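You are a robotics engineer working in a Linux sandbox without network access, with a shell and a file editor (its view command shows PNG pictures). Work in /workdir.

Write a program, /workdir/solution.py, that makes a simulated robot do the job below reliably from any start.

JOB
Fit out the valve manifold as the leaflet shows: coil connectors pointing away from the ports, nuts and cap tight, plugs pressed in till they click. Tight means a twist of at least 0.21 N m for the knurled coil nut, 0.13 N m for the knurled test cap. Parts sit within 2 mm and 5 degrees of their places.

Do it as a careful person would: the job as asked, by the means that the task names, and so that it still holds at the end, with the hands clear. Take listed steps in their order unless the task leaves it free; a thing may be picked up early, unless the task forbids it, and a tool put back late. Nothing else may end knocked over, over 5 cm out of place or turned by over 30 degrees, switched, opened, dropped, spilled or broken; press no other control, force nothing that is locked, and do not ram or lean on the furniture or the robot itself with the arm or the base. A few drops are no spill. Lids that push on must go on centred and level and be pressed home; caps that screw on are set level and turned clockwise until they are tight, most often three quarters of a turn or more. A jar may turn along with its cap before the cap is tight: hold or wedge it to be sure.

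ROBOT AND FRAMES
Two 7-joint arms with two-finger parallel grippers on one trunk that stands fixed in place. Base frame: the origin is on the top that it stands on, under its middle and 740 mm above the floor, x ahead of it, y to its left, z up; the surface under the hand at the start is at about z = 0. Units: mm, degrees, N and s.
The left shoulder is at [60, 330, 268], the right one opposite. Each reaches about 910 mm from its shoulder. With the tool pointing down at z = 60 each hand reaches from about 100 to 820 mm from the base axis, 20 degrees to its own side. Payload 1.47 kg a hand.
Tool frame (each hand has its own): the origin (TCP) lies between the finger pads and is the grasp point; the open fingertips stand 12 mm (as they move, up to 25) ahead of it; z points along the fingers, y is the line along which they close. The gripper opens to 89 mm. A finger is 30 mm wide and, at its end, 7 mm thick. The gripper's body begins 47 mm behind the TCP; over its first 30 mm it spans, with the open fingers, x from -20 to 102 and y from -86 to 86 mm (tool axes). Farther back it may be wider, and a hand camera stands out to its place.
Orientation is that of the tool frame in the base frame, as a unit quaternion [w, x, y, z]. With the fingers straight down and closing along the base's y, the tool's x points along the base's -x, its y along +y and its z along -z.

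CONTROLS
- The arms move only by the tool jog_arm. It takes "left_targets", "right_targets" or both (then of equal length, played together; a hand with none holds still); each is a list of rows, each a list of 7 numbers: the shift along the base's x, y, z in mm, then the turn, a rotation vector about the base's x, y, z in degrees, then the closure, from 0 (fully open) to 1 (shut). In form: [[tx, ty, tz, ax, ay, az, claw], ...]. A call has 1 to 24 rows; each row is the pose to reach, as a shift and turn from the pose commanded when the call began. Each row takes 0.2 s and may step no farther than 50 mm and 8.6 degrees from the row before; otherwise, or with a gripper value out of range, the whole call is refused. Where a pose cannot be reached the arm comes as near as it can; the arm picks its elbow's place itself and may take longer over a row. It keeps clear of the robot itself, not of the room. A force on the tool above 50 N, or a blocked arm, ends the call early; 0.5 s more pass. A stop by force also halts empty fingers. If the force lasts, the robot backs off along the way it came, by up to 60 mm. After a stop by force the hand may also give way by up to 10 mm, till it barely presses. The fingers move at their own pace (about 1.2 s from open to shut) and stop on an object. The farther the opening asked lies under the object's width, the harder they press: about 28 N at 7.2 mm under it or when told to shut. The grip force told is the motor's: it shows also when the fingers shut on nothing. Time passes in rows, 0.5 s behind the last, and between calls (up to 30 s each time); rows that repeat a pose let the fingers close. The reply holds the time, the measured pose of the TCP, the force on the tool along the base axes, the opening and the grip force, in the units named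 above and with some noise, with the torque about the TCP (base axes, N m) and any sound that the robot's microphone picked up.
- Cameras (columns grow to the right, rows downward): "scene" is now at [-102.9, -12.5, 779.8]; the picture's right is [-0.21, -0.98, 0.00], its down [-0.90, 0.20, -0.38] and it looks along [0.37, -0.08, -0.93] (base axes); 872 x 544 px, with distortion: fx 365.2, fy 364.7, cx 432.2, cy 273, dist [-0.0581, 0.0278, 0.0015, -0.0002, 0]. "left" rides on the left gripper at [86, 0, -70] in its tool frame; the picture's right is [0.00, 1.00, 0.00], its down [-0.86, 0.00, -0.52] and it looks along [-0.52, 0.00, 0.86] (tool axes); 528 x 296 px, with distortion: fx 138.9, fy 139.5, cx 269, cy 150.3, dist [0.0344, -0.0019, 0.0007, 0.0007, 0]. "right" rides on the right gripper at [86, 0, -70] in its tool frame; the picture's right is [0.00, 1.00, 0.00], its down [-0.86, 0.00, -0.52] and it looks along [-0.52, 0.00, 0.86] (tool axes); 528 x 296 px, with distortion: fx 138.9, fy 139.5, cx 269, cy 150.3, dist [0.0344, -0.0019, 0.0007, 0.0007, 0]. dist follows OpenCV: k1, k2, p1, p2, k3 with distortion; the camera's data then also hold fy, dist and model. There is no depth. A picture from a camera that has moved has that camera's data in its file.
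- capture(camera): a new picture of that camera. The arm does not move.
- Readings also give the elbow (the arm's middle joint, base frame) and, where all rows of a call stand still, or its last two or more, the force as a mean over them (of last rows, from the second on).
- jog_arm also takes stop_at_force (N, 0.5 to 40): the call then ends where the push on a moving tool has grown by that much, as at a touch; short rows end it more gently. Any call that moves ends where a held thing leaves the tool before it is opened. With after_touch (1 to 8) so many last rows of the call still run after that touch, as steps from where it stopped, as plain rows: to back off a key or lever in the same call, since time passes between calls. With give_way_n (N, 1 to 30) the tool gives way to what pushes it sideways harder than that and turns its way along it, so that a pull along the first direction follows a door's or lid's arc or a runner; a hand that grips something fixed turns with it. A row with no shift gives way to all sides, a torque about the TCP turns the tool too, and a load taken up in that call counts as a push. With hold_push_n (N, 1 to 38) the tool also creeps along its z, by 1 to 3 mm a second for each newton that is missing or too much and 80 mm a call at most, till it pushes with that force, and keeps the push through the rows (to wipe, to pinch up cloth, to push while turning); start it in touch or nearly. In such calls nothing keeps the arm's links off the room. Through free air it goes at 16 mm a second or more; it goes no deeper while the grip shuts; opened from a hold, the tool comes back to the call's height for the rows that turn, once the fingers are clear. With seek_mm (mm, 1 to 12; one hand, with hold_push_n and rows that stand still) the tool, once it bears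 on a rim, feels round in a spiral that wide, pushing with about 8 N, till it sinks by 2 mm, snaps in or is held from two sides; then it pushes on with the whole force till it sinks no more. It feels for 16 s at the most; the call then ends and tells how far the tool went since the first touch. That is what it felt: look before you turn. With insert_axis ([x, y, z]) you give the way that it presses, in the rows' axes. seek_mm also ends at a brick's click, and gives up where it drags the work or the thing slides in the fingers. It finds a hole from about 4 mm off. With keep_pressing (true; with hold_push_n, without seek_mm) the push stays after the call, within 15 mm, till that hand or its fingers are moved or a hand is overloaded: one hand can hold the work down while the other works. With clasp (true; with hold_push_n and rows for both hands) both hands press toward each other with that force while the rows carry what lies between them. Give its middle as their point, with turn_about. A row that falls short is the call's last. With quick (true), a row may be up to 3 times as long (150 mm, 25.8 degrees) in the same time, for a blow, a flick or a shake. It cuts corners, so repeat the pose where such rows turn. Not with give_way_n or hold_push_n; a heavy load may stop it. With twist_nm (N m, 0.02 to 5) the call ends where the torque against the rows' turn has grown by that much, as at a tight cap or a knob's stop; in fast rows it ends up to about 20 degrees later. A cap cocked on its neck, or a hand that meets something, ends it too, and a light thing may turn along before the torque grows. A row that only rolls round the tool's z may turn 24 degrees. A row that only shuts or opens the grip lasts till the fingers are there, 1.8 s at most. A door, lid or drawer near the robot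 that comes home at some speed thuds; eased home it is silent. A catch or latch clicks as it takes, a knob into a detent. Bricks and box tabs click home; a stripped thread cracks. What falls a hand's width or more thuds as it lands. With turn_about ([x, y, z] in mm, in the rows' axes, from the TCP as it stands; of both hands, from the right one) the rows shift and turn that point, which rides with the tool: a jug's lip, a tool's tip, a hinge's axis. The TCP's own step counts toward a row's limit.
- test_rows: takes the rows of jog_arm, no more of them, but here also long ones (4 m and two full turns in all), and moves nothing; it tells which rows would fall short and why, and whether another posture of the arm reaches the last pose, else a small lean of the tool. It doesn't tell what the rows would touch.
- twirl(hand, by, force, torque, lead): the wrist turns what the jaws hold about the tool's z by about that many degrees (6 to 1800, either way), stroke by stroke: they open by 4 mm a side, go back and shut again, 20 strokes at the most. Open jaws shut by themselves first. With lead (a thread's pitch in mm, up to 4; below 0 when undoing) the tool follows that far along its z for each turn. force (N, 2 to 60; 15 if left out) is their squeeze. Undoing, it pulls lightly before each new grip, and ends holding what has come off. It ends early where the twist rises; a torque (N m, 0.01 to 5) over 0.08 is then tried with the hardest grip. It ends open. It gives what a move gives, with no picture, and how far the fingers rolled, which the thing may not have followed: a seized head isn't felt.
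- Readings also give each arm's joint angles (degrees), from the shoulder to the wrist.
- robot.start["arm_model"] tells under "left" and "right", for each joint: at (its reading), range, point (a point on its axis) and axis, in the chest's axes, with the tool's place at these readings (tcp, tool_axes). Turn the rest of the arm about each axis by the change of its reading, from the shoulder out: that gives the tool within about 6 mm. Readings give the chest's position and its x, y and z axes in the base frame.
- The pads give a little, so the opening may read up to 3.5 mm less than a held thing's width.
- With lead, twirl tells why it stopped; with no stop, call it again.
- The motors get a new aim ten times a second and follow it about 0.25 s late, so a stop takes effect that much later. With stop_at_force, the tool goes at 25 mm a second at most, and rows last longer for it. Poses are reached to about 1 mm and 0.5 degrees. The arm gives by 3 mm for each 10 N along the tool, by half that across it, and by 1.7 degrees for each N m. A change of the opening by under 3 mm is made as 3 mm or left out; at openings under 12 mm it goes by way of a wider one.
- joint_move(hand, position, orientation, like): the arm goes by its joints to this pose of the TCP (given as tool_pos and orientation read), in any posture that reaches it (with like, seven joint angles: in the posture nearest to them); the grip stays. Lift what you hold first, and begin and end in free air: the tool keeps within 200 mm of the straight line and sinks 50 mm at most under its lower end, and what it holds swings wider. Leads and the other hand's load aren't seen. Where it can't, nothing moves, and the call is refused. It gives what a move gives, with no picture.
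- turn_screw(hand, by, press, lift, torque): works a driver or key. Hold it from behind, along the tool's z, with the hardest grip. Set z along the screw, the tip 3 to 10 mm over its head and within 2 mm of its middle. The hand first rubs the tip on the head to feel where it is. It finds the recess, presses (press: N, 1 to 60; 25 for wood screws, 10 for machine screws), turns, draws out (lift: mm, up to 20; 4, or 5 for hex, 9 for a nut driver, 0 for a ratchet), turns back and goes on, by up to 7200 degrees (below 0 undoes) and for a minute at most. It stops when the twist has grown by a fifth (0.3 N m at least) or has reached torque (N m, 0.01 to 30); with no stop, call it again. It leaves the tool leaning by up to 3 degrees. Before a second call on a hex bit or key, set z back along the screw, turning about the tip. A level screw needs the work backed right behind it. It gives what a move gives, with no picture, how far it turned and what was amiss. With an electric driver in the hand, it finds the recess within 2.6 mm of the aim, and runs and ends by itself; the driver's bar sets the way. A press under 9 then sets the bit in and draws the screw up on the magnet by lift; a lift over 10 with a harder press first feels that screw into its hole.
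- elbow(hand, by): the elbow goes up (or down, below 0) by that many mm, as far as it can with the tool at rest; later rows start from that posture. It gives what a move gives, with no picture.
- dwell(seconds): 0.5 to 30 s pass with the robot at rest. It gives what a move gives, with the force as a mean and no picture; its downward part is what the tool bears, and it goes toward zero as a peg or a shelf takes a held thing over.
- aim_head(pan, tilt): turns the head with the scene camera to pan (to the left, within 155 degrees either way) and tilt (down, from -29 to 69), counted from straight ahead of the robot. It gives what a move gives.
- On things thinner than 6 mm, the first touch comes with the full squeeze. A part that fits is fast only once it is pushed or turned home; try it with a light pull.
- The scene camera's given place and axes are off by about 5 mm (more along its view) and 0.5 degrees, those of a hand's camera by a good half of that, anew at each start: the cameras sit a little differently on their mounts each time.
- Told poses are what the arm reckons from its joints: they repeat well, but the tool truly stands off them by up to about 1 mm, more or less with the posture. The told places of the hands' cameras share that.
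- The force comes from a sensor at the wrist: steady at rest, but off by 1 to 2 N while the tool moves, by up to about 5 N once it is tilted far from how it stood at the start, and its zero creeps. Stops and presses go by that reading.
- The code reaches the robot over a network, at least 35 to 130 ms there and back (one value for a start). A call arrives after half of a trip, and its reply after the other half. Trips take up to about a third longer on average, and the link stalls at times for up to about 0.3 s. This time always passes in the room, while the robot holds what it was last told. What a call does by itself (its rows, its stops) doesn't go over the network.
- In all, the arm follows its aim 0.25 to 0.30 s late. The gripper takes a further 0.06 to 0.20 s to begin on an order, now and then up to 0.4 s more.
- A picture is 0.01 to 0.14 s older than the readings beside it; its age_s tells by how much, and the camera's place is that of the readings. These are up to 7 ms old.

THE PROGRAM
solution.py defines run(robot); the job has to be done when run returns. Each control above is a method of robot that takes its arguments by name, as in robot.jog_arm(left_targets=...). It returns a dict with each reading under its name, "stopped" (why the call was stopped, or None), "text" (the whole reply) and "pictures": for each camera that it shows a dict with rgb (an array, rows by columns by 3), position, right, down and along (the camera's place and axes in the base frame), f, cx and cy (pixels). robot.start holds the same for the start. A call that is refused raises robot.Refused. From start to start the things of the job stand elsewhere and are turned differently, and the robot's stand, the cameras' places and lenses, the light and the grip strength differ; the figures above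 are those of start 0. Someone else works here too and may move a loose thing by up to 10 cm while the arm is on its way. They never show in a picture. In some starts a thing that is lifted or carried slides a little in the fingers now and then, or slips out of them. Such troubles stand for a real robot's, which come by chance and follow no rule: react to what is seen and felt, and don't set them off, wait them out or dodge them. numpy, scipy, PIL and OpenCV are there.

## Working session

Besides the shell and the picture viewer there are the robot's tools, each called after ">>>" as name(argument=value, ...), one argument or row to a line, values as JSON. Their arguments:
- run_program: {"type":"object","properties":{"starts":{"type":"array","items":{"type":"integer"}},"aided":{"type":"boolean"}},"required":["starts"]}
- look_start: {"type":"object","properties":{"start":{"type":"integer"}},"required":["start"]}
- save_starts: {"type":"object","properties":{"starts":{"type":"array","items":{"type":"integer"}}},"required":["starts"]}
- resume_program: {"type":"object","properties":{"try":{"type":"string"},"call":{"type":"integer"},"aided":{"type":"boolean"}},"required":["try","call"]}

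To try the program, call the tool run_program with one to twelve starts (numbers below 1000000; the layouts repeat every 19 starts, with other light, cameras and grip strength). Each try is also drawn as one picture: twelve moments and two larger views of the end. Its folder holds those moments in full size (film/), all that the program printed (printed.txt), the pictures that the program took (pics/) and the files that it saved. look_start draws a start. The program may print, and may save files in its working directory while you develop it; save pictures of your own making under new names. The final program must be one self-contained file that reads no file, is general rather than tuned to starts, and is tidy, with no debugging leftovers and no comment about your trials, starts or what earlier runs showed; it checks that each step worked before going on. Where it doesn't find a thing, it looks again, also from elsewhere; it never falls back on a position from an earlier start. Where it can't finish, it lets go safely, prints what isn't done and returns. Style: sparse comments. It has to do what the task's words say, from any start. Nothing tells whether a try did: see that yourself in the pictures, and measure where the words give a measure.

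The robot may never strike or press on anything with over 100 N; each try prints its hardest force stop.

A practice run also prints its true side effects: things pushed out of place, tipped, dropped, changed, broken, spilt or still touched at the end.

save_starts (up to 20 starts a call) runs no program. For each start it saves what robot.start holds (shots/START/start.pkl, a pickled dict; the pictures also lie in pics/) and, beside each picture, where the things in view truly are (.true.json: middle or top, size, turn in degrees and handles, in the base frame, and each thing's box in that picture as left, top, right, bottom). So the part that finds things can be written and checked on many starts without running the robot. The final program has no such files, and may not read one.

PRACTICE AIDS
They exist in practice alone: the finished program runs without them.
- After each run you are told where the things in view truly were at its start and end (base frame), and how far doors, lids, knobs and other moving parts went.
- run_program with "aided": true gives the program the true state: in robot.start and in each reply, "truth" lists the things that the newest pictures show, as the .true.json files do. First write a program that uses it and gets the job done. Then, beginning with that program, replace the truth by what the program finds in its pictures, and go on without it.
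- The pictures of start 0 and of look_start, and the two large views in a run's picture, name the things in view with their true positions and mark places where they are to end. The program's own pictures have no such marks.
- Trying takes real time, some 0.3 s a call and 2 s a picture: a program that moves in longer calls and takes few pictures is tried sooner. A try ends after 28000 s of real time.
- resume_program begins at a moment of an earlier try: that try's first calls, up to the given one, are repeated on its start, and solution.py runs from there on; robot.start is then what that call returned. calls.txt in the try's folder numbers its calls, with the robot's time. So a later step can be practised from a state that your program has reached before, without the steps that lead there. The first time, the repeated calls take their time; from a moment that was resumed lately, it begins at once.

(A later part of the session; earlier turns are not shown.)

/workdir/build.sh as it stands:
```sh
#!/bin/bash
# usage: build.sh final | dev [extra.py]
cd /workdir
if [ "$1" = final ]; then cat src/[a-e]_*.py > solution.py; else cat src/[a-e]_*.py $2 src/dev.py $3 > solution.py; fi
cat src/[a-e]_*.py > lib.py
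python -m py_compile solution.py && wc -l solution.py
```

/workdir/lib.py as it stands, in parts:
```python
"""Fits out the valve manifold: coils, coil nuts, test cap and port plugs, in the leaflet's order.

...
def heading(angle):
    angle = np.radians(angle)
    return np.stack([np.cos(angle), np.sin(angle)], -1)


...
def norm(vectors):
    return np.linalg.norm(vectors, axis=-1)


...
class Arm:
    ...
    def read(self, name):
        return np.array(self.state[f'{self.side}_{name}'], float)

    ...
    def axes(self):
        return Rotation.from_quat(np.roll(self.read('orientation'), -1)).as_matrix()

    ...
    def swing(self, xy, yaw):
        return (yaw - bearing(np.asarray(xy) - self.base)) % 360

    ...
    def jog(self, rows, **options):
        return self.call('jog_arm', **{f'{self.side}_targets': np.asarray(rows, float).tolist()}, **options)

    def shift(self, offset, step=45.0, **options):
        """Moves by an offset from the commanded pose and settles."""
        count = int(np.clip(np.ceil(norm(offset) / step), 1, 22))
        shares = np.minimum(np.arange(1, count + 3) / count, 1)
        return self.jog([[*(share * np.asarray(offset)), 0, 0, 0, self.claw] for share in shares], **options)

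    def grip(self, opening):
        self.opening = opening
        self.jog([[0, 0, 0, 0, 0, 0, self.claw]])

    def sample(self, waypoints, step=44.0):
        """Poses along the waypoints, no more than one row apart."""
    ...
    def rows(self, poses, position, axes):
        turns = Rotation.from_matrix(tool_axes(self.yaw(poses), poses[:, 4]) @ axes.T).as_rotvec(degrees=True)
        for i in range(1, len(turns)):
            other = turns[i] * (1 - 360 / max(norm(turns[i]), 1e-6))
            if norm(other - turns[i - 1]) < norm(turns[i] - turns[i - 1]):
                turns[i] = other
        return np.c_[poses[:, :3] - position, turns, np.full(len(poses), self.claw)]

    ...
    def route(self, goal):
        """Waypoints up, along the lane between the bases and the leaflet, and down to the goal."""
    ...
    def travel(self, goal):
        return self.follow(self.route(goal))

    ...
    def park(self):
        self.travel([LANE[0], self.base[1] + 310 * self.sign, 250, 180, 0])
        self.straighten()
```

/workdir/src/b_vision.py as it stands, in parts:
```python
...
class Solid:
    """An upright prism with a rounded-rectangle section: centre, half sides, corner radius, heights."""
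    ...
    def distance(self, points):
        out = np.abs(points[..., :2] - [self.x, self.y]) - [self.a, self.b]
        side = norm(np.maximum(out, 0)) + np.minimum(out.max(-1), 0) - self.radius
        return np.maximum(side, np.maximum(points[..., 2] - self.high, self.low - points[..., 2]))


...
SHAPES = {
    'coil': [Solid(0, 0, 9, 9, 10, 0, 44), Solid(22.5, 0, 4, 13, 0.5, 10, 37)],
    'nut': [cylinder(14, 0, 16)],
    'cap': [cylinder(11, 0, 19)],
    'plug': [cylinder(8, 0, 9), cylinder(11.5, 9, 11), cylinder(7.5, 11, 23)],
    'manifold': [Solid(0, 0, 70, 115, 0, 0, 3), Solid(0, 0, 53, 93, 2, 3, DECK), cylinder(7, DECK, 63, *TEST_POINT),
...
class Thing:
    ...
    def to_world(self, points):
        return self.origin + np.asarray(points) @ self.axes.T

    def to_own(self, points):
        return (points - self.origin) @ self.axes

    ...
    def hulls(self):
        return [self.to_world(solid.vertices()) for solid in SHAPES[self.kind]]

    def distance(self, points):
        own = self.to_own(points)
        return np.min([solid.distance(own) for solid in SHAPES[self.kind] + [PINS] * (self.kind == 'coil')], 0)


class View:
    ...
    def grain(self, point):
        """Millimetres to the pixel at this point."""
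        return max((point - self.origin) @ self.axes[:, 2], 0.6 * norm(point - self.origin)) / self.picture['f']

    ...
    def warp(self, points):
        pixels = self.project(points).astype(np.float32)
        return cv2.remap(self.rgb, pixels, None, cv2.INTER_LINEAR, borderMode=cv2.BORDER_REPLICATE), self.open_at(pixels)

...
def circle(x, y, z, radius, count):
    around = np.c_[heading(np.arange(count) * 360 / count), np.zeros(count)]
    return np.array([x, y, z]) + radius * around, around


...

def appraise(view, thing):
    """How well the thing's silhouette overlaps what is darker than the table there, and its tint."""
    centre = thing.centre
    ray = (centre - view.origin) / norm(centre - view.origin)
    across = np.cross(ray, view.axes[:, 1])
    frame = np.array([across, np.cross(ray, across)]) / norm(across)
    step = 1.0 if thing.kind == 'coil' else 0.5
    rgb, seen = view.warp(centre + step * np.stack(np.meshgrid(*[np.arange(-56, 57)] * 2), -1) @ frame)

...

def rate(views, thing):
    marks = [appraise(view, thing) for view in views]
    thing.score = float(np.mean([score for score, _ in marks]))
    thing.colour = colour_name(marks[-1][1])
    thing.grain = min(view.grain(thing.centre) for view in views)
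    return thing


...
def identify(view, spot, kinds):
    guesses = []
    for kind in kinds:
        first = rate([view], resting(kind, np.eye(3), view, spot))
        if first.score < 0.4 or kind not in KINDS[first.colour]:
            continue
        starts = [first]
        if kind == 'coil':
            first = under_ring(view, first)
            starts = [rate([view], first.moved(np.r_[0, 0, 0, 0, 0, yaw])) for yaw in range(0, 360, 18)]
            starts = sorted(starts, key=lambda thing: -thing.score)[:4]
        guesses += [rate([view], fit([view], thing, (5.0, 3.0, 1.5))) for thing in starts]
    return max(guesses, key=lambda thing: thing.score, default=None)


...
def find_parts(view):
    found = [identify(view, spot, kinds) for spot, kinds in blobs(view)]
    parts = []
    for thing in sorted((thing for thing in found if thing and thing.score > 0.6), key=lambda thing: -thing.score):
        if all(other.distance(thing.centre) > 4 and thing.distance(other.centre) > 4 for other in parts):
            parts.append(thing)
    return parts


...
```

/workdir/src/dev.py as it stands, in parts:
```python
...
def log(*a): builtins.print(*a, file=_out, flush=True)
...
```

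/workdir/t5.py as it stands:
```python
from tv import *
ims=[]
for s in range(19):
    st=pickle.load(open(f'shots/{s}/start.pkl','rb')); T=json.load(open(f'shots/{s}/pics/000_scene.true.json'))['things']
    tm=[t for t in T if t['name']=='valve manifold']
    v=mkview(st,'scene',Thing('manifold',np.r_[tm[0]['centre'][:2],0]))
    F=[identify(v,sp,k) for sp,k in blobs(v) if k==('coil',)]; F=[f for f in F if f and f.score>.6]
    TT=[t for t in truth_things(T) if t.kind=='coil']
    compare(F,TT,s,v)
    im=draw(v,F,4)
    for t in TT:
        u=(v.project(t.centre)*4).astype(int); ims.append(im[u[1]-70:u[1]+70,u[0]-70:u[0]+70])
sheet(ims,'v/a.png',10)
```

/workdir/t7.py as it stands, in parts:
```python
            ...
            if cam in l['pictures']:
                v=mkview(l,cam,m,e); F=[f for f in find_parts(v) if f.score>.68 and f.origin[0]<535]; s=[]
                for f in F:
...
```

```bash
cd /workdir; python - <<'E'
s=open('src/b_vision.py').read()
a=s.index('def appraise'); b=s.index('def rate')
s=s[:a]+'''def faces(view, thing):
    """The thing's faces in painting order, each with a label: 1 side, 2 end, 3 metal, 4 bore, 5 pins."""
    eye, layers = thing.to_own(view.origin), []
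    for solid in sorted(SHAPES[thing.kind], key=lambda solid: -solid.distance(eye)):
        vertices = solid.vertices()
        layers.append((vertices, 1))
        if not solid.low < eye[2] < solid.high:
            layers.append((np.split(vertices, 2)[int(eye[2] > solid.high)], 2))
    if thing.kind == 'coil':
        if not 0 < eye[2] < 44:
            z = 44.0 * (eye[2] > 0)
            layers += [(circle(0, 0, z, 11.7, 20)[0], 3), (circle(0, 0, z, 7.2, 16)[0], 4)]
        layers.insert(len(layers) * int(eye[0] > 27), (Solid(32, 0, 5, 4, 0, 20, 31).vertices(), 5))
    return [(thing.to_world(points), label) for points, label in layers]


def appraise(view, thing):
    """How much of the picture around the thing a flat-shaded drawing of it explains, and the thing's tint."""
    centre = thing.centre
    ray = (centre - view.origin) / norm(centre - view.origin)
    across = np.cross(ray, view.axes[:, 1])
    frame = np.array([across, np.cross(ray, across)]) / norm(across)
    step = 1.25 if thing.kind == 'coil' else 0.6
    offsets = np.stack(np.meshgrid(*[np.arange(-40, 41)] * 2), -1)
    rgb, seen = view.warp(centre + step * offsets @ frame)

    def paint(layers):
        canvas = np.zeros((243, 243), np.uint8)
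        for vertices, label in layers:
            rays = vertices - view.origin
            flat = (rays * (norm(centre - view.origin) / (rays @ ray))[:, None]) @ frame.T * 3 / step + 121
            cv2.fillConvexPoly(canvas, cv2.convexHull((16 * flat).round().astype(np.int32)), label, shift=4)
        return canvas

    def soft(mask, blur):
        return cv2.GaussianBlur(cv2.resize(mask.astype(np.float32), (81, 81), interpolation=cv2.INTER_AREA), (0, 0), blur)

    labels, blur = paint(faces(view, thing)), 0.65 * view.grain(centre) / step
    regions = [soft(labels == label, blur) for label in range(1, 6)]
    table = 1 - sum(regions)
    footprint = paint([(vertices * [1, 1, 0] + [0, 0, thing.origin[2] * thing.upright], 1) for vertices in thing.hulls()])
    body = table < 0.5
    window = seen & (norm(offsets) < 40) & (cv2.distanceTransform((~body).astype(np.uint8), cv2.DIST_L2, 3) < 13)
    if (body & window).sum() < 0.6 * body.sum() or (~body & window).sum() < 250:
        return 0.0, np.ones(3)
    basis = np.stack([table, *regions, table * soft(footprint, 6), table * offsets[..., 0] / 40,
                      table * offsets[..., 1] / 40], -1)[window]
    colours = np.linalg.solve(basis.T @ basis + 0.01 * np.eye(9), basis.T @ rgb[window])
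    error = np.abs(rgb[window] - basis @ colours).sum() / np.abs(rgb[window] - np.median(rgb[window & ~body], 0)).sum()
    areas = basis[:, 1:3].sum(0)
    tint = areas @ colours[1:3] / areas.sum() / np.maximum(colours[0], 0.05)
    return (1 - error) * (tint.min() < 0.85), np.maximum(tint, 0.01)


'''+s[b:]
s=s.replace("if first.score < 0.4 or","if first.score < 0.25 or").replace("thing.score > 0.6), key","thing.score > 0.5), key")
open('src/b_vision.py','w').write(s)
E
./build.sh final >/dev/null; sed -i 's/f.score>.6\]/f.score>.5]/' t5.py; sed -i 's/f.score>.68/f.score>.5/; /sub in/,+1d' t7.py; python tv.py | grep -v man; python t7.py runs/016_start6 runs/016_start14
```

```text
   greyco:0.83/0 greeco:0.79/-1 greyco:0.80/-4 greynu:0.86 greynu:0.84 greynu:0.85 yellca:0.74 redpl:0.79 bluepl:0.78 yellpl:0.68 yellpl:0.63 FALSE grey nut(522,-150):0.65 FALSE grey nut(527,-266):0.62 FALSE grey nut(567,-97):0.61 FALSE grey nut(548,7):0.60 FALSE grey nut(272,652):0.57 FALSE grey nut(573,110):0.55 FALSE grey nut(371,646):0.52
   greyco:0.76/3 greeco:0.79/-1 greyco:0.79/5 greynu:0.83 greynu:0.83 greynu:0.83 yellca:0.76 redpl:0.78 bluepl:0.81 yellpl:0.56 yellpl:0.67 FALSE grey nut(527,-248):0.65 FALSE grey nut(56,734):0.63 FALSE grey nut(575,21):0.61 FALSE grey nut(540,-135):0.56 FALSE grey coil(394,666):0.55 FALSE grey nut(251,657):0.54 FALSE grey nut(264,215):0.53 FALSE grey nut(309,654):0.52
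   greyco:0.83/0 greeco:0.77/0 greyco:0.73/-3 greynu:0.82 greynu:0.78 greynu:0.81 yellca:0.79 redpl:0.78 MISS plug(104,-11)hid yellpl:0.69 yellpl:0.69 FALSE grey nut(572,-74):0.63 FALSE grey nut(523,-123):0.63 FALSE grey cap(520,-243):0.62 FALSE grey nut(549,31):0.59 FALSE grey nut(-28,307):0.56 FALSE grey coil(391,667):0.54 FALSE grey nut(242,659):0.54 FALSE grey nut(306,649):0.52
   greyco:0.77/3 greeco:0.76/5 greyco:0.81/0 greynu:0.81 greynu:0.80 greynu:0.79 yellca:0.78 redpl:0.76 bluepl:0.76 yellpl:0.71 yellpl:0.63 FALSE grey nut(572,-23):0.68 FALSE grey nut(257,753):0.67 FALSE grey cap(521,-193):0.64 FALSE green nut(581,-142):0.61 FALSE grey nut(541,80):0.61 FALSE grey nut(312,752):0.55 FALSE grey nut(394,754):0.53 FALSE grey nut(57,537):0.52 FALSE grey nut(578,-92):0.52 FALSE grey nut(522,-77):0.51
   MISS coil(222,440) greeco:0.77/0 greyco:0.73/-4 greynu:0.82 greynu:0.80 greynu:0.80 MISS cap(286,414) redpl:0.78 bluepl:0.71 MISS plug(77,-36)hid yellpl:0.62 FALSE grey nut(564,193):0.68 FALSE grey nut(519,13):0.67 FALSE grey nut(515,130):0.60 FALSE grey nut(578,74):0.57 FALSE grey nut(530,292):0.56 FALSE grey nut(549,402):0.53 FALSE grey nut(574,125):0.50
   greyco:0.83/-1 greeco:0.79/-1 greyco:0.84/1 greynu:0.84 greynu:0.85 greynu:0.82 yellca:0.77 redpl:0.82 MISS plug(113,-15)hid yellpl:0.71 yellpl:0.67 FALSE blue nut(249,766):0.71 FALSE grey nut(302,756):0.59 FALSE grey nut(343,218):0.57 FALSE grey nut(560,58):0.56 FALSE grey nut(392,759):0.52
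   greyco:0.81/5 MISS coil(245,609) greyco:0.82/-2 greynu:0.83 greynu:0.83 greynu:0.81 MISS cap(337,446) redpl:0.78 MISS plug(81,-50)hid yellpl:0.68 yellpl:0.68 FALSE grey cap(499,137):0.68 FALSE grey coil(-76,2):0.67 FALSE grey nut(547,326):0.66 FALSE grey nut(569,412):0.61 FALSE green nut(558,207):0.60 FALSE grey nut(490,253):0.59 FALSE grey nut(515,422):0.58 FALSE grey nut(561,259):0.55 FALSE grey nut(536,535):0.54 FALSE grey nut(562,160):0.51
   greyco:0.79/-1 greeco:0.85/1 greyco:0.79/-5 greynu:0.79 greynu:0.84 greynu:0.83 yellca:0.75 redpl:0.76 bluepl:0.76 yellpl:0.76 yellpl:0.69 FALSE grey nut(573,-211):0.65 FALSE grey nut(507,-369):0.58 FALSE green nut(574,-331):0.55 FALSE grey coil(471,698):0.54 FALSE grey nut(549,-102):0.53
   greyco:0.51/-1 greeco:0.76/2 greyco:0.81/-3 MISS nut(309,-474) greynu:0.81 greynu:0.79 yellca:0.78 redpl:0.75 bluepl:0.77 yellpl:0.64 yellpl:0.64 FALSE grey nut(568,-168):0.67 FALSE green nut(570,-286):0.64 FALSE yellow cap(512,-329):0.64 FALSE grey nut(545,-62):0.61 FALSE grey nut(516,-214):0.61 FALSE grey nut(572,-238):0.58 FALSE grey nut(573,35):0.58 FALSE grey nut(165,651):0.51
   greyco:0.82/2 greeco:0.74/0 greyco:0.80/172 greynu:0.82 greynu:0.82 greynu:0.78 yellca:0.73 redpl:0.75 MISS plug(108,-14)hid yellpl:0.69 yellpl:0.63 FALSE grey coil(581,-15):0.63 FALSE grey nut(540,-20):0.61 FALSE grey nut(309,747):0.57 FALSE blue nut(183,754):0.54 FALSE grey nut(-21,747):0.53 FALSE grey nut(393,750):0.50 FALSE grey nut(569,256):0.50
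   greyco:0.83/-1 greeco:0.75/0 greyco:0.82/-3 greynu:0.79 greynu:0.82 greynu:0.79 yellca:0.75 redpl:0.81 bluepl:0.79 yellpl:0.67 yellpl:0.70 FALSE grey nut(227,657):0.63 FALSE grey nut(-25,302):0.57 FALSE grey nut(523,-239):0.56 FALSE grey nut(370,656):0.52 FALSE grey nut(305,656):0.52 FALSE blue plug(236,732):0.51
   greyco:0.80/0 greeco:0.82/0 MISS coil(220,459)hid greynu:0.83 greynu:0.84 greynu:0.84 yellca:0.82 redpl:0.81 bluepl:0.78 yellpl:0.71 yellpl:0.66 FALSE grey nut(538,-80):0.66 FALSE grey nut(244,762):0.60 FALSE grey nut(307,762):0.57 FALSE grey nut(559,199):0.55 FALSE grey nut(538,37):0.54
   greyco:0.82/173 greeco:0.80/0 greyco:0.83/-1 greynu:0.82 greynu:0.82 greynu:0.81 yellca:0.78 MISS plug(115,16)hid bluepl:0.71 yellpl:0.61 yellpl:0.69 FALSE grey nut(-21,298):0.66 FALSE blue plug(261,747):0.62 FALSE grey nut(307,745):0.58 FALSE grey nut(526,-136):0.58 FALSE grey nut(393,747):0.56 FALSE grey nut(556,139):0.53
   MISS coil(399,359) greyco:0.78/-2 greynu:0.84 greynu:0.79 greynu:0.79 yellca:0.74 redpl:0.77 bluepl:0.74 yellpl:0.65 yellpl:0.67 FALSE grey nut(381,341):0.80 FALSE green nut(579,101):0.60 FALSE grey nut(514,155):0.59 FALSE grey nut(552,317):0.58 FALSE grey nut(570,218):0.57 FALSE grey nut(520,41):0.56 FALSE grey nut(423,342):0.51
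   greyco:0.82/-3 greeco:0.75/1 MISS coil(102,-3)hid MISS nut(129,-267) greynu:0.85 greynu:0.81 yellca:0.78 redpl:0.78 bluepl:0.80 yellpl:0.67 yellpl:0.64 FALSE grey nut(532,-107):0.65 FALSE blue nut(268,744):0.63 FALSE grey nut(532,10):0.60 FALSE grey nut(310,736):0.59 FALSE grey nut(550,168):0.59 FALSE grey nut(572,275):0.54 FALSE grey coil(409,751):0.51
   greyco:0.82/1 greeco:0.80/-4 greyco:0.81/2 MISS nut(84,-32)hid greynu:0.80 greynu:0.78 yellca:0.81 redpl:0.81 bluepl:0.76 yellpl:0.68 MISS plug(118,25)hid FALSE grey cap(549,-36):0.66 FALSE grey nut(333,517):0.62 FALSE grey nut(546,82):0.61
   MISS coil(246,374) greeco:0.83/-88 MISS coil(174,502)hid greynu:0.83 greynu:0.82 greynu:0.77 yellca:0.85 redpl:0.78 bluepl:0.78 yellpl:0.72 yellpl:0.67 FALSE grey nut(558,34):0.70 FALSE grey coil(544,-137):0.63 FALSE grey nut(503,-139):0.63 FALSE grey nut(531,139):0.60 FALSE grey nut(558,245):0.53
   greyco:0.78/-1 greeco:0.82/0 greyco:0.81/-3 MISS nut(125,-1)hid greynu:0.81 greynu:0.81 yellca:0.76 redpl:0.68 bluepl:0.78 yellpl:0.69 yellpl:0.66 FALSE grey nut(244,652):0.69 FALSE grey nut(559,-76):0.69 FALSE grey nut(500,-128):0.62 FALSE grey nut(508,-247):0.62 FALSE green nut(565,-196):0.57 FALSE grey nut(369,649):0.57 FALSE grey nut(536,28):0.55 FALSE grey nut(-23,312):0.55 FALSE grey nut(340,191):0.52 FALSE grey nut(565,-147):0.50
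   greyco:0.79/0 greeco:0.74/0 greyco:0.80/0 greynu:0.85 greynu:0.82 greynu:0.73 yellca:0.80 redpl:0.76 bluepl:0.77 yellpl:0.68 yellpl:0.64 FALSE grey nut(572,120):0.68 FALSE grey coil(536,-51):0.66 FALSE grey nut(511,63):0.64 FALSE grey nut(566,3):0.59 FALSE grey nut(556,222):0.57 FALSE grey nut(503,-53):0.52 FALSE grey nut(572,50):0.52
runs/016_start6 left man [ 0.29 -1.    0.  ] 0.01 128.42857142857142 err [-0.51  1.9  -5.71 -0.21  0.26  0.21] 0.5s
   1 co:0.83/1/y0 co:0.82/1/y3 co:0.81/1/y5 ca:0.77/3 WRONGca:0.56/12
   2 co:0.85/1/y1 co:0.80/1/y9 co:0.80/3/y-6 pl:0.78/1 ca:0.75/1 pl:0.68/2 FALSE nut(532,317):0.67 FALSE nut(481,375):0.54
   3 nu:0.87/1 nu:0.85/0 nu:0.84/0 co:0.80/0/y24 pl:0.80/1 ca:0.80/2 WRONGnu:0.76/14 pl:0.73/1 pl:0.72/2 FALSE nut(-16,496):0.71 WRONGnu:0.69/21 pl:0.67/1 FALSE coil(162,613):0.54 FALSE plug(482,129):0.50
   4 ca:0.85/1 co:0.84/1/y10 FALSE nut(33,467):0.78 pl:0.71/2 WRONGnu:0.69/14 FALSE nut(492,251):0.67 FALSE nut(498,124):0.65
   5 nu:0.83/1 ca:0.82/0 pl:0.70/1 nu:0.68/22 nu:0.51/7
   6 pl:0.78/1 ca:0.73/1 FALSE nut(40,474):0.73 pl:0.68/1 WRONGnu:0.67/20 FALSE nut(500,273):0.54
   7 nu:0.77/2 nu:0.77/1 pl:0.74/2 ca:0.69/1 pl:0.65/1 FALSE nut(511,405):0.58
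   8 pl:0.67/1 FALSE nut(483,226):0.59
   9 nu:0.91/2 ca:0.80/1 pl:0.79/0 pl:0.70/1
   10 ca:0.82/0 nu:0.75/1 pl:0.71/1 FALSE nut(485,253):0.57
runs/016_start6 right man [0.25 0.12 0.  ] -0.37 129.0 err [ 1.48  0.34 -1.83 -0.01 -0.04 -0.11] 0.4s
   11 FALSE nut(334,-426):0.51
   12 pl:0.66/3
   13 nu:0.87/3 nu:0.83/2 pl:0.80/2 pl:0.69/2 pl:0.68/2 FALSE nut(480,98):0.59
   14 nu:0.81/2 ca:0.80/1 pl:0.67/1 FALSE nut(484,251):0.65
   15 nu:0.86/1 co:0.82/2/y-1 pl:0.77/1 ca:0.76/1 pl:0.66/0 FALSE nut(253,579):0.64 FALSE nut(474,304):0.52
   16 nu:0.80/2 pl:0.75/2 ca:0.67/2 pl:0.66/1 FALSE nut(25,145):0.60 FALSE nut(531,460):0.52 FALSE nut(507,403):0.51
   17 co:0.84/3/y3 ca:0.82/1 pl:0.80/1 FALSE nut(244,581):0.75 FALSE nut(503,116):0.72 pl:0.70/1 FALSE nut(498,242):0.59 pl:0.58/7
   18 nu:0.80/0 ca:0.73/2 pl:0.73/0 FALSE nut(497,231):0.63 FALSE nut(528,411):0.52
   19 pl:0.79/1 pl:0.64/1 nu:0.50/14
   20 nu:0.90/2 pl:0.78/1 ca:0.78/2 pl:0.69/1
runs/016_start14 left man [-0.64  0.36  0.  ] 0.29 163.14285714285714 err [ 0.55 -1.88 -9.2  -0.38  0.12  0.05] 0.4s
   1 
   2 WRONGnu:0.83/21 ca:0.81/3 co:0.81/2/y8 nu:0.76/4 FALSE nut(395,113):0.57 FALSE nut(528,106):0.56
   3 nu:0.84/2 nu:0.83/1 pl:0.79/3 co:0.78/1/y43 co:0.78/2/y1 co:0.78/2/y-1 ca:0.76/3 pl:0.74/6 FALSE nut(72,-31):0.57
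   4 co:0.82/2/y0 pl:0.81/2 ca:0.81/2 pl:0.80/3 nu:0.80/0 co:0.79/2/y-8 pl:0.68/2
   5 co:0.88/3/y-1 co:0.87/2/y0 nu:0.84/2 ca:0.82/3 co:0.78/3/y2 pl:0.78/2 FALSE nut(532,25):0.64 FALSE nut(75,8):0.50
   6 co:0.87/5/y10 nu:0.86/1 co:0.83/3/y-88 pl:0.81/2 co:0.79/2/y4 pl:0.79/4 ca:0.78/3 FALSE nut(235,205):0.76 WRONGca:0.65/4 WRONGca:0.64/5 FALSE nut(196,267):0.58
   7 co:0.85/2/y-3 nu:0.84/1 co:0.79/1/y0 co:0.77/3/y-5 FALSE nut(125,5):0.75 pl:0.75/1 FALSE nut(530,3):0.67 pl:0.67/2 pl:0.63/0 pl:0.61/5
   8 nu:0.84/1 co:0.82/2/y3 co:0.80/2/y25 WRONGnu:0.79/6 pl:0.79/1 ca:0.75/3 FALSE coil(140,0):0.58
   9 co:0.87/4/y3 nu:0.86/1 co:0.83/2/y-170 co:0.82/3/y6 pl:0.80/1 pl:0.71/2 pl:0.69/5 pl:0.68/2
   10 co:0.87/2/y0 ca:0.84/2 nu:0.83/1 co:0.82/2/y-6 pl:0.81/2 FALSE nut(223,190):0.58
runs/016_start14 right man [0.08 1.42 0.  ] 0.06 161.42857142857142 err [ 4.77  0.59  0.48 -0.26  0.17 -0.05] 0.5s
   11 nu:0.89/0
   12 nu:0.88/0 nu:0.85/4 nu:0.82/4 pl:0.73/1 FALSE nut(519,-133):0.64
   13 co:0.88/3/y3 nu:0.87/1 co:0.84/4/y9 nu:0.84/2 ca:0.83/5 nu:0.80/2 pl:0.79/3 pl:0.74/3 FALSE nut(76,24):0.65 pl:0.64/1 FALSE nut(533,-87):0.63 pl:0.60/5
   14 co:0.88/2/y1 co:0.86/2/y-2 nu:0.85/2 ca:0.81/4 co:0.81/3/y5 nu:0.80/5 pl:0.78/2 pl:0.71/3 pl:0.67/4 FALSE nut(210,276):0.59 FALSE nut(75,7):0.55
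   15 co:0.83/3/y4 nu:0.83/2 co:0.82/1/y2 co:0.81/2/y9 pl:0.80/3 ca:0.75/1 pl:0.72/1
   16 co:0.84/1/y-3 nu:0.82/1 nu:0.82/4 pl:0.78/1 co:0.78/2/y47 pl:0.75/1 pl:0.62/4
   17 co:0.85/2/y-1 nu:0.82/1 co:0.81/2/y-3 ca:0.80/3 pl:0.79/2 pl:0.79/5 pl:0.73/3 pl:0.69/5
   18 co:0.83/2/y-3 nu:0.83/0 co:0.79/1/y49 ca:0.77/2 pl:0.73/1 pl:0.68/3 pl:0.65/3
   19 nu:0.83/1 co:0.81/1/y-179 co:0.80/1/y8
   20 WRONGnu:0.87/6 nu:0.84/1 co:0.82/2/y3 pl:0.81/3 ca:0.80/4 pl:0.76/5 pl:0.67/4 pl:0.64/4
```

```bash
cd /workdir; cat > x2.py <<'E'
import re
def run(robot):
    L,R=Arm(robot,'left'),Arm(robot,'right')
    for a in (L,R): a.park()
    def probe(a,base,phi,z,swing,tilt,rs,yaw=None):
        P=[np.r_[base+r*heading(phi),z,swing,tilt] for r in rs]
        if yaw is not None:
            for p in P: p[3]=a.swing(p[:2],yaw)
        pre=a.sample(a.route(P[0])); pre=pre[np.linspace(0,len(pre)-1,24-len(P)+1).round().astype(int)]
        full=np.vstack([a.sample(a.route(P[0])),P[1:]]); rows=a.rows(full,a.position,a.axes); n=len(full)-len(P)+1
        idx=list(np.linspace(0,n-1,25-len(P)).round().astype(int))+list(range(n,len(full)))
        t=robot._r.test_rows(**{a.side+'_targets':rows[idx].tolist()})['text']
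        m=re.search(r'fall short: rows? (\d+)',t); k=int(m.group(1))-1-(24-len(P)) if m else None
        log(a.side,'phi',phi,'z',z,'swing',swing,'yaw',yaw,'tilt',tilt,'->','all ok' if k is None else ('first bad r=%s'%(rs[k] if k>=0 else 'route%d'%k)),t[t.find('(row'):][:110])
    R.grip(44); R.travel([320,-200,175,180,0])
    rs=list(range(200,69,-10))
    for sw,ti in ((180,0),(180,-10),(180,-15),(180,-20),(180,-25),(180,-30),(180,-35),(180,-45),(140,-25),(220,-25),(110,-25),(250,-25),(90,-35),(270,-35),(45,25),(315,25),(45,35)):
        probe(R,R.base,42,32,sw,ti,rs)
    for z in (70,110,175):
        for ti in (0,-15,-25): probe(R,R.base,42,z,180,ti,rs)
    for phi in (-20,-60,-100):
        for yaw,ti in ((180,0),(120,0),(120,-20),(90,-30)):
            probe(R,L.base,phi,40,0,ti,[240]+rs[:-1],yaw=yaw+(phi+60))
    m=[t for t in robot.start['truth'] if t['name']=='valve manifold'][0]['centre']
    R.grip(0); R.travel([m[0]+80,m[1]-30,45,R.swing([m[0]+80,m[1]-30],90),0])
    R.shift(np.array([-25.,0,0]),step=2,stop_at_force=15)
    for i in range(4): R.shift(np.array([-1.2,0,0]))
    log(robot.capture(camera='scene')['truth'])
    R.shift(np.array([15.,0,0]))
E
./build.sh dev x2.py
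```

```text
692 solution.py
```

>>> run_program(
  starts=[5],
  aided=true,
)

```text
start 5: the program ran to its end; ended at 49 s after 56 calls; force stops 0; side effects: none; picture: runs/017_start5/film.png
truly, at the start (base frame, mm): solenoid coil middle [371.0, 242.0, 22.0], turned -8.0 degrees; solenoid coil middle [124.0, 148.0, 22.0], turned 142.0 degrees; solenoid coil middle [393.0, 338.0, 22.0], turned -149.0 degrees; knurled coil nut middle [427.0, -14.0, 8.0], turned -68.0 degrees; knurled coil nut middle [261.0, -247.0, 8.0], turned 62.0 degrees; knurled coil nut middle [140.0, -67.0, 8.0], turned 130.0 degrees; knurled test cap middle [262.0, 212.0, 10.0], turned 135.0 degrees; port plug middle [231.0, -184.0, 12.0], turned 123.0 degrees; port plug middle [113.0, -15.0, 12.0], turned 118.0 degrees; port plug middle [384.0, -126.0, 12.0], turned 28.0 degrees; port plug middle [158.0, -263.0, 12.0], turned 128.0 degrees; leaflet middle [593.0, -30.0, 133.0], turned -92.0 degrees; valve manifold middle [265.0, 50.0, 50.0], turned -90.0 degrees
truly, at the end (base frame, mm): solenoid coil middle [371.0, 242.0, 22.0], turned -8.0 degrees; solenoid coil middle [124.0, 148.0, 22.0], turned 142.0 degrees; solenoid coil middle [393.0, 338.0, 22.0], turned -149.0 degrees; knurled coil nut middle [427.0, -14.0, 8.0], turned -68.0 degrees; knurled coil nut middle [261.0, -247.0, 8.0], turned 62.0 degrees; knurled coil nut middle [140.0, -67.0, 8.0], turned 130.0 degrees; knurled test cap middle [262.0, 212.0, 10.0], turned 135.0 degrees; port plug middle [231.0, -184.0, 12.0], turned 123.0 degrees; port plug middle [113.0, -15.0, 12.0], turned 118.0 degrees; port plug middle [384.0, -126.0, 12.0], turned 28.0 degrees; valve manifold middle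 [265.0, 50.0, 50.0], turned -90.0 degrees; leaflet middle [593.0, -30.0, 133.0], turned -92.0 degrees; box of nitrile gloves middle [620.0, 580.0, 33.0], turned -84.0 degrees
```

```bash
cd /workdir; cut -c1-210 $(ls -d runs/* | tail -1)/out.txt
```

```text
#1 jog l t4 [357.2, 446.7, 268.8] yaw 124.8 tilt 0.1 F [-0.1, 0.4, 0.2] Mz 0.0 w 88.9 q [20, -38, -33, 138, -20, 76, -57]    
#2 jog l t9 [320.0, 639.8, 250.0] yaw -129.9 tilt 0.1 F [-0.13, 0.57, -0.01] Mz -0.01 w 88.9 q [-6, -18, -40, 127, -12, 67, 10]    
#3 joi l t10 [319.8, 639.7, 249.6] yaw -129.9 tilt 0.1 F [0.0, 0.3, 0.3] Mz 0.0 w 88.9 q [-49, -13, -1, 127, 0, 66, 0]    
#4 jog r t15 [348.1, -377.9, 282.6] yaw -119.5 tilt 0.2 F [-0.2, -0.3, -0.2] Mz 0.01 w 88.9 q [12, -39, -16, 140, -10, 78, -59]    
#5 jog r t19 [319.9, -640.0, 249.9] yaw 129.9 tilt -0.2 F [0.16, -0.11, 0.01] Mz 0.01 w 88.9 q [-21, -15, -27, 127, -8, 67, 6]    
#6 joi r t21 [319.7, -639.8, 249.8] yaw 129.9 tilt -0.2 F [0.1, -0.2, 0.1] Mz 0.01 w 88.9 q [-49, -13, -1, 127, 0, 66, 0]    
#7 jog r t23 [319.7, -639.8, 249.9] yaw 129.9 tilt -0.2 F [0.0, -0.06, 0.02] Mz 0.0 w 43.3 q [-49, -13, -1, 127, 0, 66, 0]    
#8 jog r t27 [320.0, -199.9, 174.8] yaw -153.8 tilt -0.1 F [0.11, 0.3, 0.0] Mz 0.0 w 43.3 q [-3, -37, 28, 155, 19, 60, -16]    
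right phi 42 z 32 swing 180 yaw None tilt 0 -> first bad r=170 (row 14: joint 4 at its end (1 is at the shoulder); short by 10.0 mm and 0.0 degrees; no clear posture reaches
right phi 42 z 32 swing 180 yaw None tilt -10 -> first bad r=130 (row 18: the arm would meet the robot's body; short by 5.0 mm and 0.0 degrees; no clear posture reaches the la
right phi 42 z 32 swing 180 yaw None tilt -15 -> first bad r=110 (row 20: the arm would meet the robot's body; short by 4.0 mm and 0.0 degrees; no clear posture reaches the la
right phi 42 z 32 swing 180 yaw None tilt -20 -> first bad r=90 (row 22: the arm would meet the robot's body; short by 5.0 mm and 0.0 degrees; no clear posture reaches the la
right phi 42 z 32 swing 180 yaw None tilt -25 -> first bad r=90 (row 22: the arm would meet the robot's body; short by 6.0 mm and 0.0 degrees; no clear posture reaches the la
right phi 42 z 32 swing 180 yaw None tilt -30 -> first bad r=100 (row 21: the arm would meet the robot's body; short by 9.0 mm and 0.0 degrees; no clear posture reaches the la
right phi 42 z 32 swing 180 yaw None tilt -35 -> first bad r=90 (row 22: the arm would meet the robot's body; short by 8.0 mm and 0.0 degrees; no clear posture reaches the la
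right phi 42 z 32 swing 180 yaw None tilt -45 -> first bad r=90 (row 22: the arm would meet the robot's body; short by 10.0 mm and 0.0 degrees; no clear posture reaches the l
right phi 42 z 32 swing 140 yaw None tilt -25 -> first bad r=100 (row 21: the arm would meet the robot's body; short by 10.0 mm and 0.0 degrees; no clear posture reaches the l
right phi 42 z 32 swing 220 yaw None tilt -25 -> first bad r=100 (row 21: the arm would meet the robot's body; short by 9.0 mm and 0.0 degrees; no clear posture reaches the la
right phi 42 z 32 swing 110 yaw None tilt -25 -> first bad r=130 (row 18: the arm would meet the robot's body; short by 10.0 mm and 0.0 degrees; no clear posture reaches the l
right phi 42 z 32 swing 250 yaw None tilt -25 -> first bad r=110 (row 20: the arm would meet the robot's body; short by 12.0 mm and 0.0 degrees; no clear posture reaches the l
right phi 42 z 32 swing 90 yaw None tilt -35 -> first bad r=140 (row 17: the arm would meet the robot's body; short by 10.0 mm and 0.0 degrees; no clear posture reaches the l
right phi 42 z 32 swing 270 yaw None tilt -35 -> first bad r=130 (row 18: the arm would meet the robot's body; short by 13.0 mm and 0.0 degrees; no clear posture reaches the l
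right phi 42 z 32 swing 45 yaw None tilt 25 -> first bad r=110 (row 20: the arm would meet the robot's body; short by 8.0 mm and 0.0 degrees; no clear posture reaches the la
right phi 42 z 32 swing 315 yaw None tilt 25 -> first bad r=100 (row 21: joint 4 at its end (1 is at the shoulder); short by 11.0 mm and 0.0 degrees; no clear posture reaches
right phi 42 z 32 swing 45 yaw None tilt 35 -> first bad r=100 (row 21: the arm would meet the robot's body; short by 10.0 mm and 0.0 degrees; no clear posture reaches the l
right phi 42 z 70 swing 180 yaw None tilt 0 -> first bad r=150 (row 16: joint 2, 4 at its end (1 is at the shoulder); short by 10.0 mm and 0.0 degrees; no clear posture reac
right phi 42 z 70 swing 180 yaw None tilt -15 -> first bad r=90 (row 22: the arm would meet the robot's body; short by 11.0 mm and 0.0 degrees; no clear posture reaches the l
right phi 42 z 70 swing 180 yaw None tilt -25 -> first bad r=100 (row 21: the arm would meet the robot's body; short by 8.0 mm and 0.0 degrees; no clear posture reaches the la
right phi 42 z 110 swing 180 yaw None tilt 0 -> first bad r=120 (row 19: joint 2, 4 at its end (1 is at the shoulder); short by 11.0 mm and 0.0 degrees; no clear posture reac
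right phi 42 z 110 swing 180 yaw None tilt -15 -> first bad r=90 (row 22: the arm would meet the robot's body; short by 10.0 mm and 0.0 degrees; no clear posture reaches the l
right phi 42 z 110 swing 180 yaw None tilt -25 -> first bad r=80 (row 23: the arm would meet the robot's body; short by 13.0 mm and 0.0 degrees; no clear posture reaches the l
right phi 42 z 175 swing 180 yaw None tilt 0 -> first bad r=130 (row 18: the arm would meet the robot's body; short by 4.0 mm and 0.0 degrees; no clear posture reaches the la
right phi 42 z 175 swing 180 yaw None tilt -15 -> first bad r=90 (row 22: the arm would meet the robot's body; short by 10.0 mm and 0.0 degrees; no clear posture reaches the l
right phi 42 z 175 swing 180 yaw None tilt -25 -> first bad r=90 (row 22: the arm would meet the robot's body; short by 9.0 mm and 0.0 degrees; no clear posture reaches the la
right phi -20 z 40 swing 0 yaw 220 tilt 0 -> first bad r=160 (row 16: the arm would meet the other arm; short by 5.0 mm and 0.0 degrees; no clear posture reaches the last 
right phi -20 z 40 swing 0 yaw 160 tilt 0 -> first bad r=160 (row 16: the arm would meet the other arm; short by 5.0 mm and 0.0 degrees; no clear posture reaches the last 
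right phi -20 z 40 swing 0 yaw 160 tilt -20 -> first bad r=90 (row 23: the arm would meet the other arm; short by 10.0 mm and 0.0 degrees; no clear posture reaches the last
right phi -20 z 40 swing 0 yaw 130 tilt -30 -> first bad r=100 (row 22: the arm would meet the robot's body; short by 12.0 mm and 0.0 degrees; no clear posture reaches the l
right phi -60 z 40 swing 0 yaw 180 tilt 0 -> first bad r=170 (row 15: the arm would meet the other arm; short by 6.0 mm and 0.0 degrees; no clear posture reaches the last 
right phi -60 z 40 swing 0 yaw 120 tilt 0 -> first bad r=170 (row 15: the arm would meet the other arm; short by 6.0 mm and 0.0 degrees; no clear posture reaches the last 
right phi -60 z 40 swing 0 yaw 120 tilt -20 -> first bad r=90 (row 23: the arm would meet the other arm; short by 5.0 mm and 0.0 degrees; no clear posture reaches the last 
right phi -60 z 40 swing 0 yaw 90 tilt -30 -> first bad r=90 (row 23: the arm would meet the robot's body; short by 12.0 mm and 0.0 degrees; no clear posture reaches the l
right phi -100 z 40 swing 0 yaw 140 tilt 0 -> first bad r=120 (row 20: the arm would meet the other arm; short by 9.0 mm and 0.0 degrees; no clear posture reaches the last 
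right phi -100 z 40 swing 0 yaw 80 tilt 0 -> first bad r=240 (row 11: the arm would meet the robot's body; short by 106.0 mm and 0.0 degrees; no clear posture reaches the 
right phi -100 z 40 swing 0 yaw 80 tilt -20 -> first bad r=240 (row 11: the arm would meet the robot's body; short by 132.0 mm and 0.0 degrees; no clear posture reaches the 
right phi -100 z 40 swing 0 yaw 50 tilt -30 -> first bad r=route-1 (row 10: the arm would meet the robot's body; short by 82.0 mm and 11.0 degrees; no clear posture reaches the 
#9 jog r t33 [320.1, -200.0, 174.8] yaw -153.3 tilt -0.1 F [-0.03, -0.08, 0.09] Mz 0.01 w 0.0 q [-3, -37, 28, 155, 19, 60, -16]    
#10 jog r t36 [334.7, -70.7, 175.2] yaw 140.5 tilt 0.1 F [-0.1, 0.1, 0.2] Mz 0.01 w 0.0 q [-20, -28, 59, 139, 27, 59, 61]    
#11 jog r t40 [344.7, 19.3, 45.2] yaw 89.9 tilt 0.0 F [-0.3, -0.1, 0.1] Mz 0.01 w 0.0 q [-63, -38, 112, 129, 50, 47, 106]    
#12 jog r t42 [334.9, 20.0, 44.8] yaw 89.9 tilt 0.0 F [0.3, 0.0, 0.0] Mz 0.0 w 0.0 q [-60, -37, 112, 130, 50, 47, 107] {'stop_at_force': 15}  stopped in row 10 (right hand): the force on the tool changed by as 
#13 jog r t44 [335.0, 19.9, 44.9] yaw 89.9 tilt 0.0 F [2.76, 0.88, -0.98] Mz 0.04 w 0.0 q [-60, -37, 112, 130, 50, 47, 107]    
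#14 jog r t45 [334.9, 19.9, 44.9] yaw 89.9 tilt 0.0 F [5.15, 1.47, -2.07] Mz 0.09 w 0.0 q [-60, -37, 112, 130, 50, 47, 106]    
#15 jog r t46 [334.9, 20.0, 44.9] yaw 89.9 tilt 0.0 F [7.55, 2.04, -3.08] Mz 0.13 w 0.0 q [-60, -37, 112, 130, 50, 47, 106]    
#16 jog r t47 [334.8, 20.0, 44.8] yaw 90.0 tilt 0.0 F [11.92, 3.11, -5.12] Mz 0.22 w 0.0 q [-60, -37, 112, 130, 50, 47, 106]    
#17 capture scene pic 0
[{'name': 'solenoid coil', 'centre': [371.0, 242.0, 22.0], 'size': [38.0, 57.0, 44.0], 'yaw': -8.0, 'tilt': 0, 'foot_top_z': [0.0, 44.0]}, {'name': 'solenoid coil', 'centre': [124.0, 148.0, 22.0], 'size': [38.0
#18 jog r t49 [345.0, 19.8, 45.2] yaw 89.9 tilt 0.0 F [0.18, 0.03, 0.04] Mz 0.01 w 0.0 q [-62, -38, 112, 129, 50, 48, 106]    
real time 115
```

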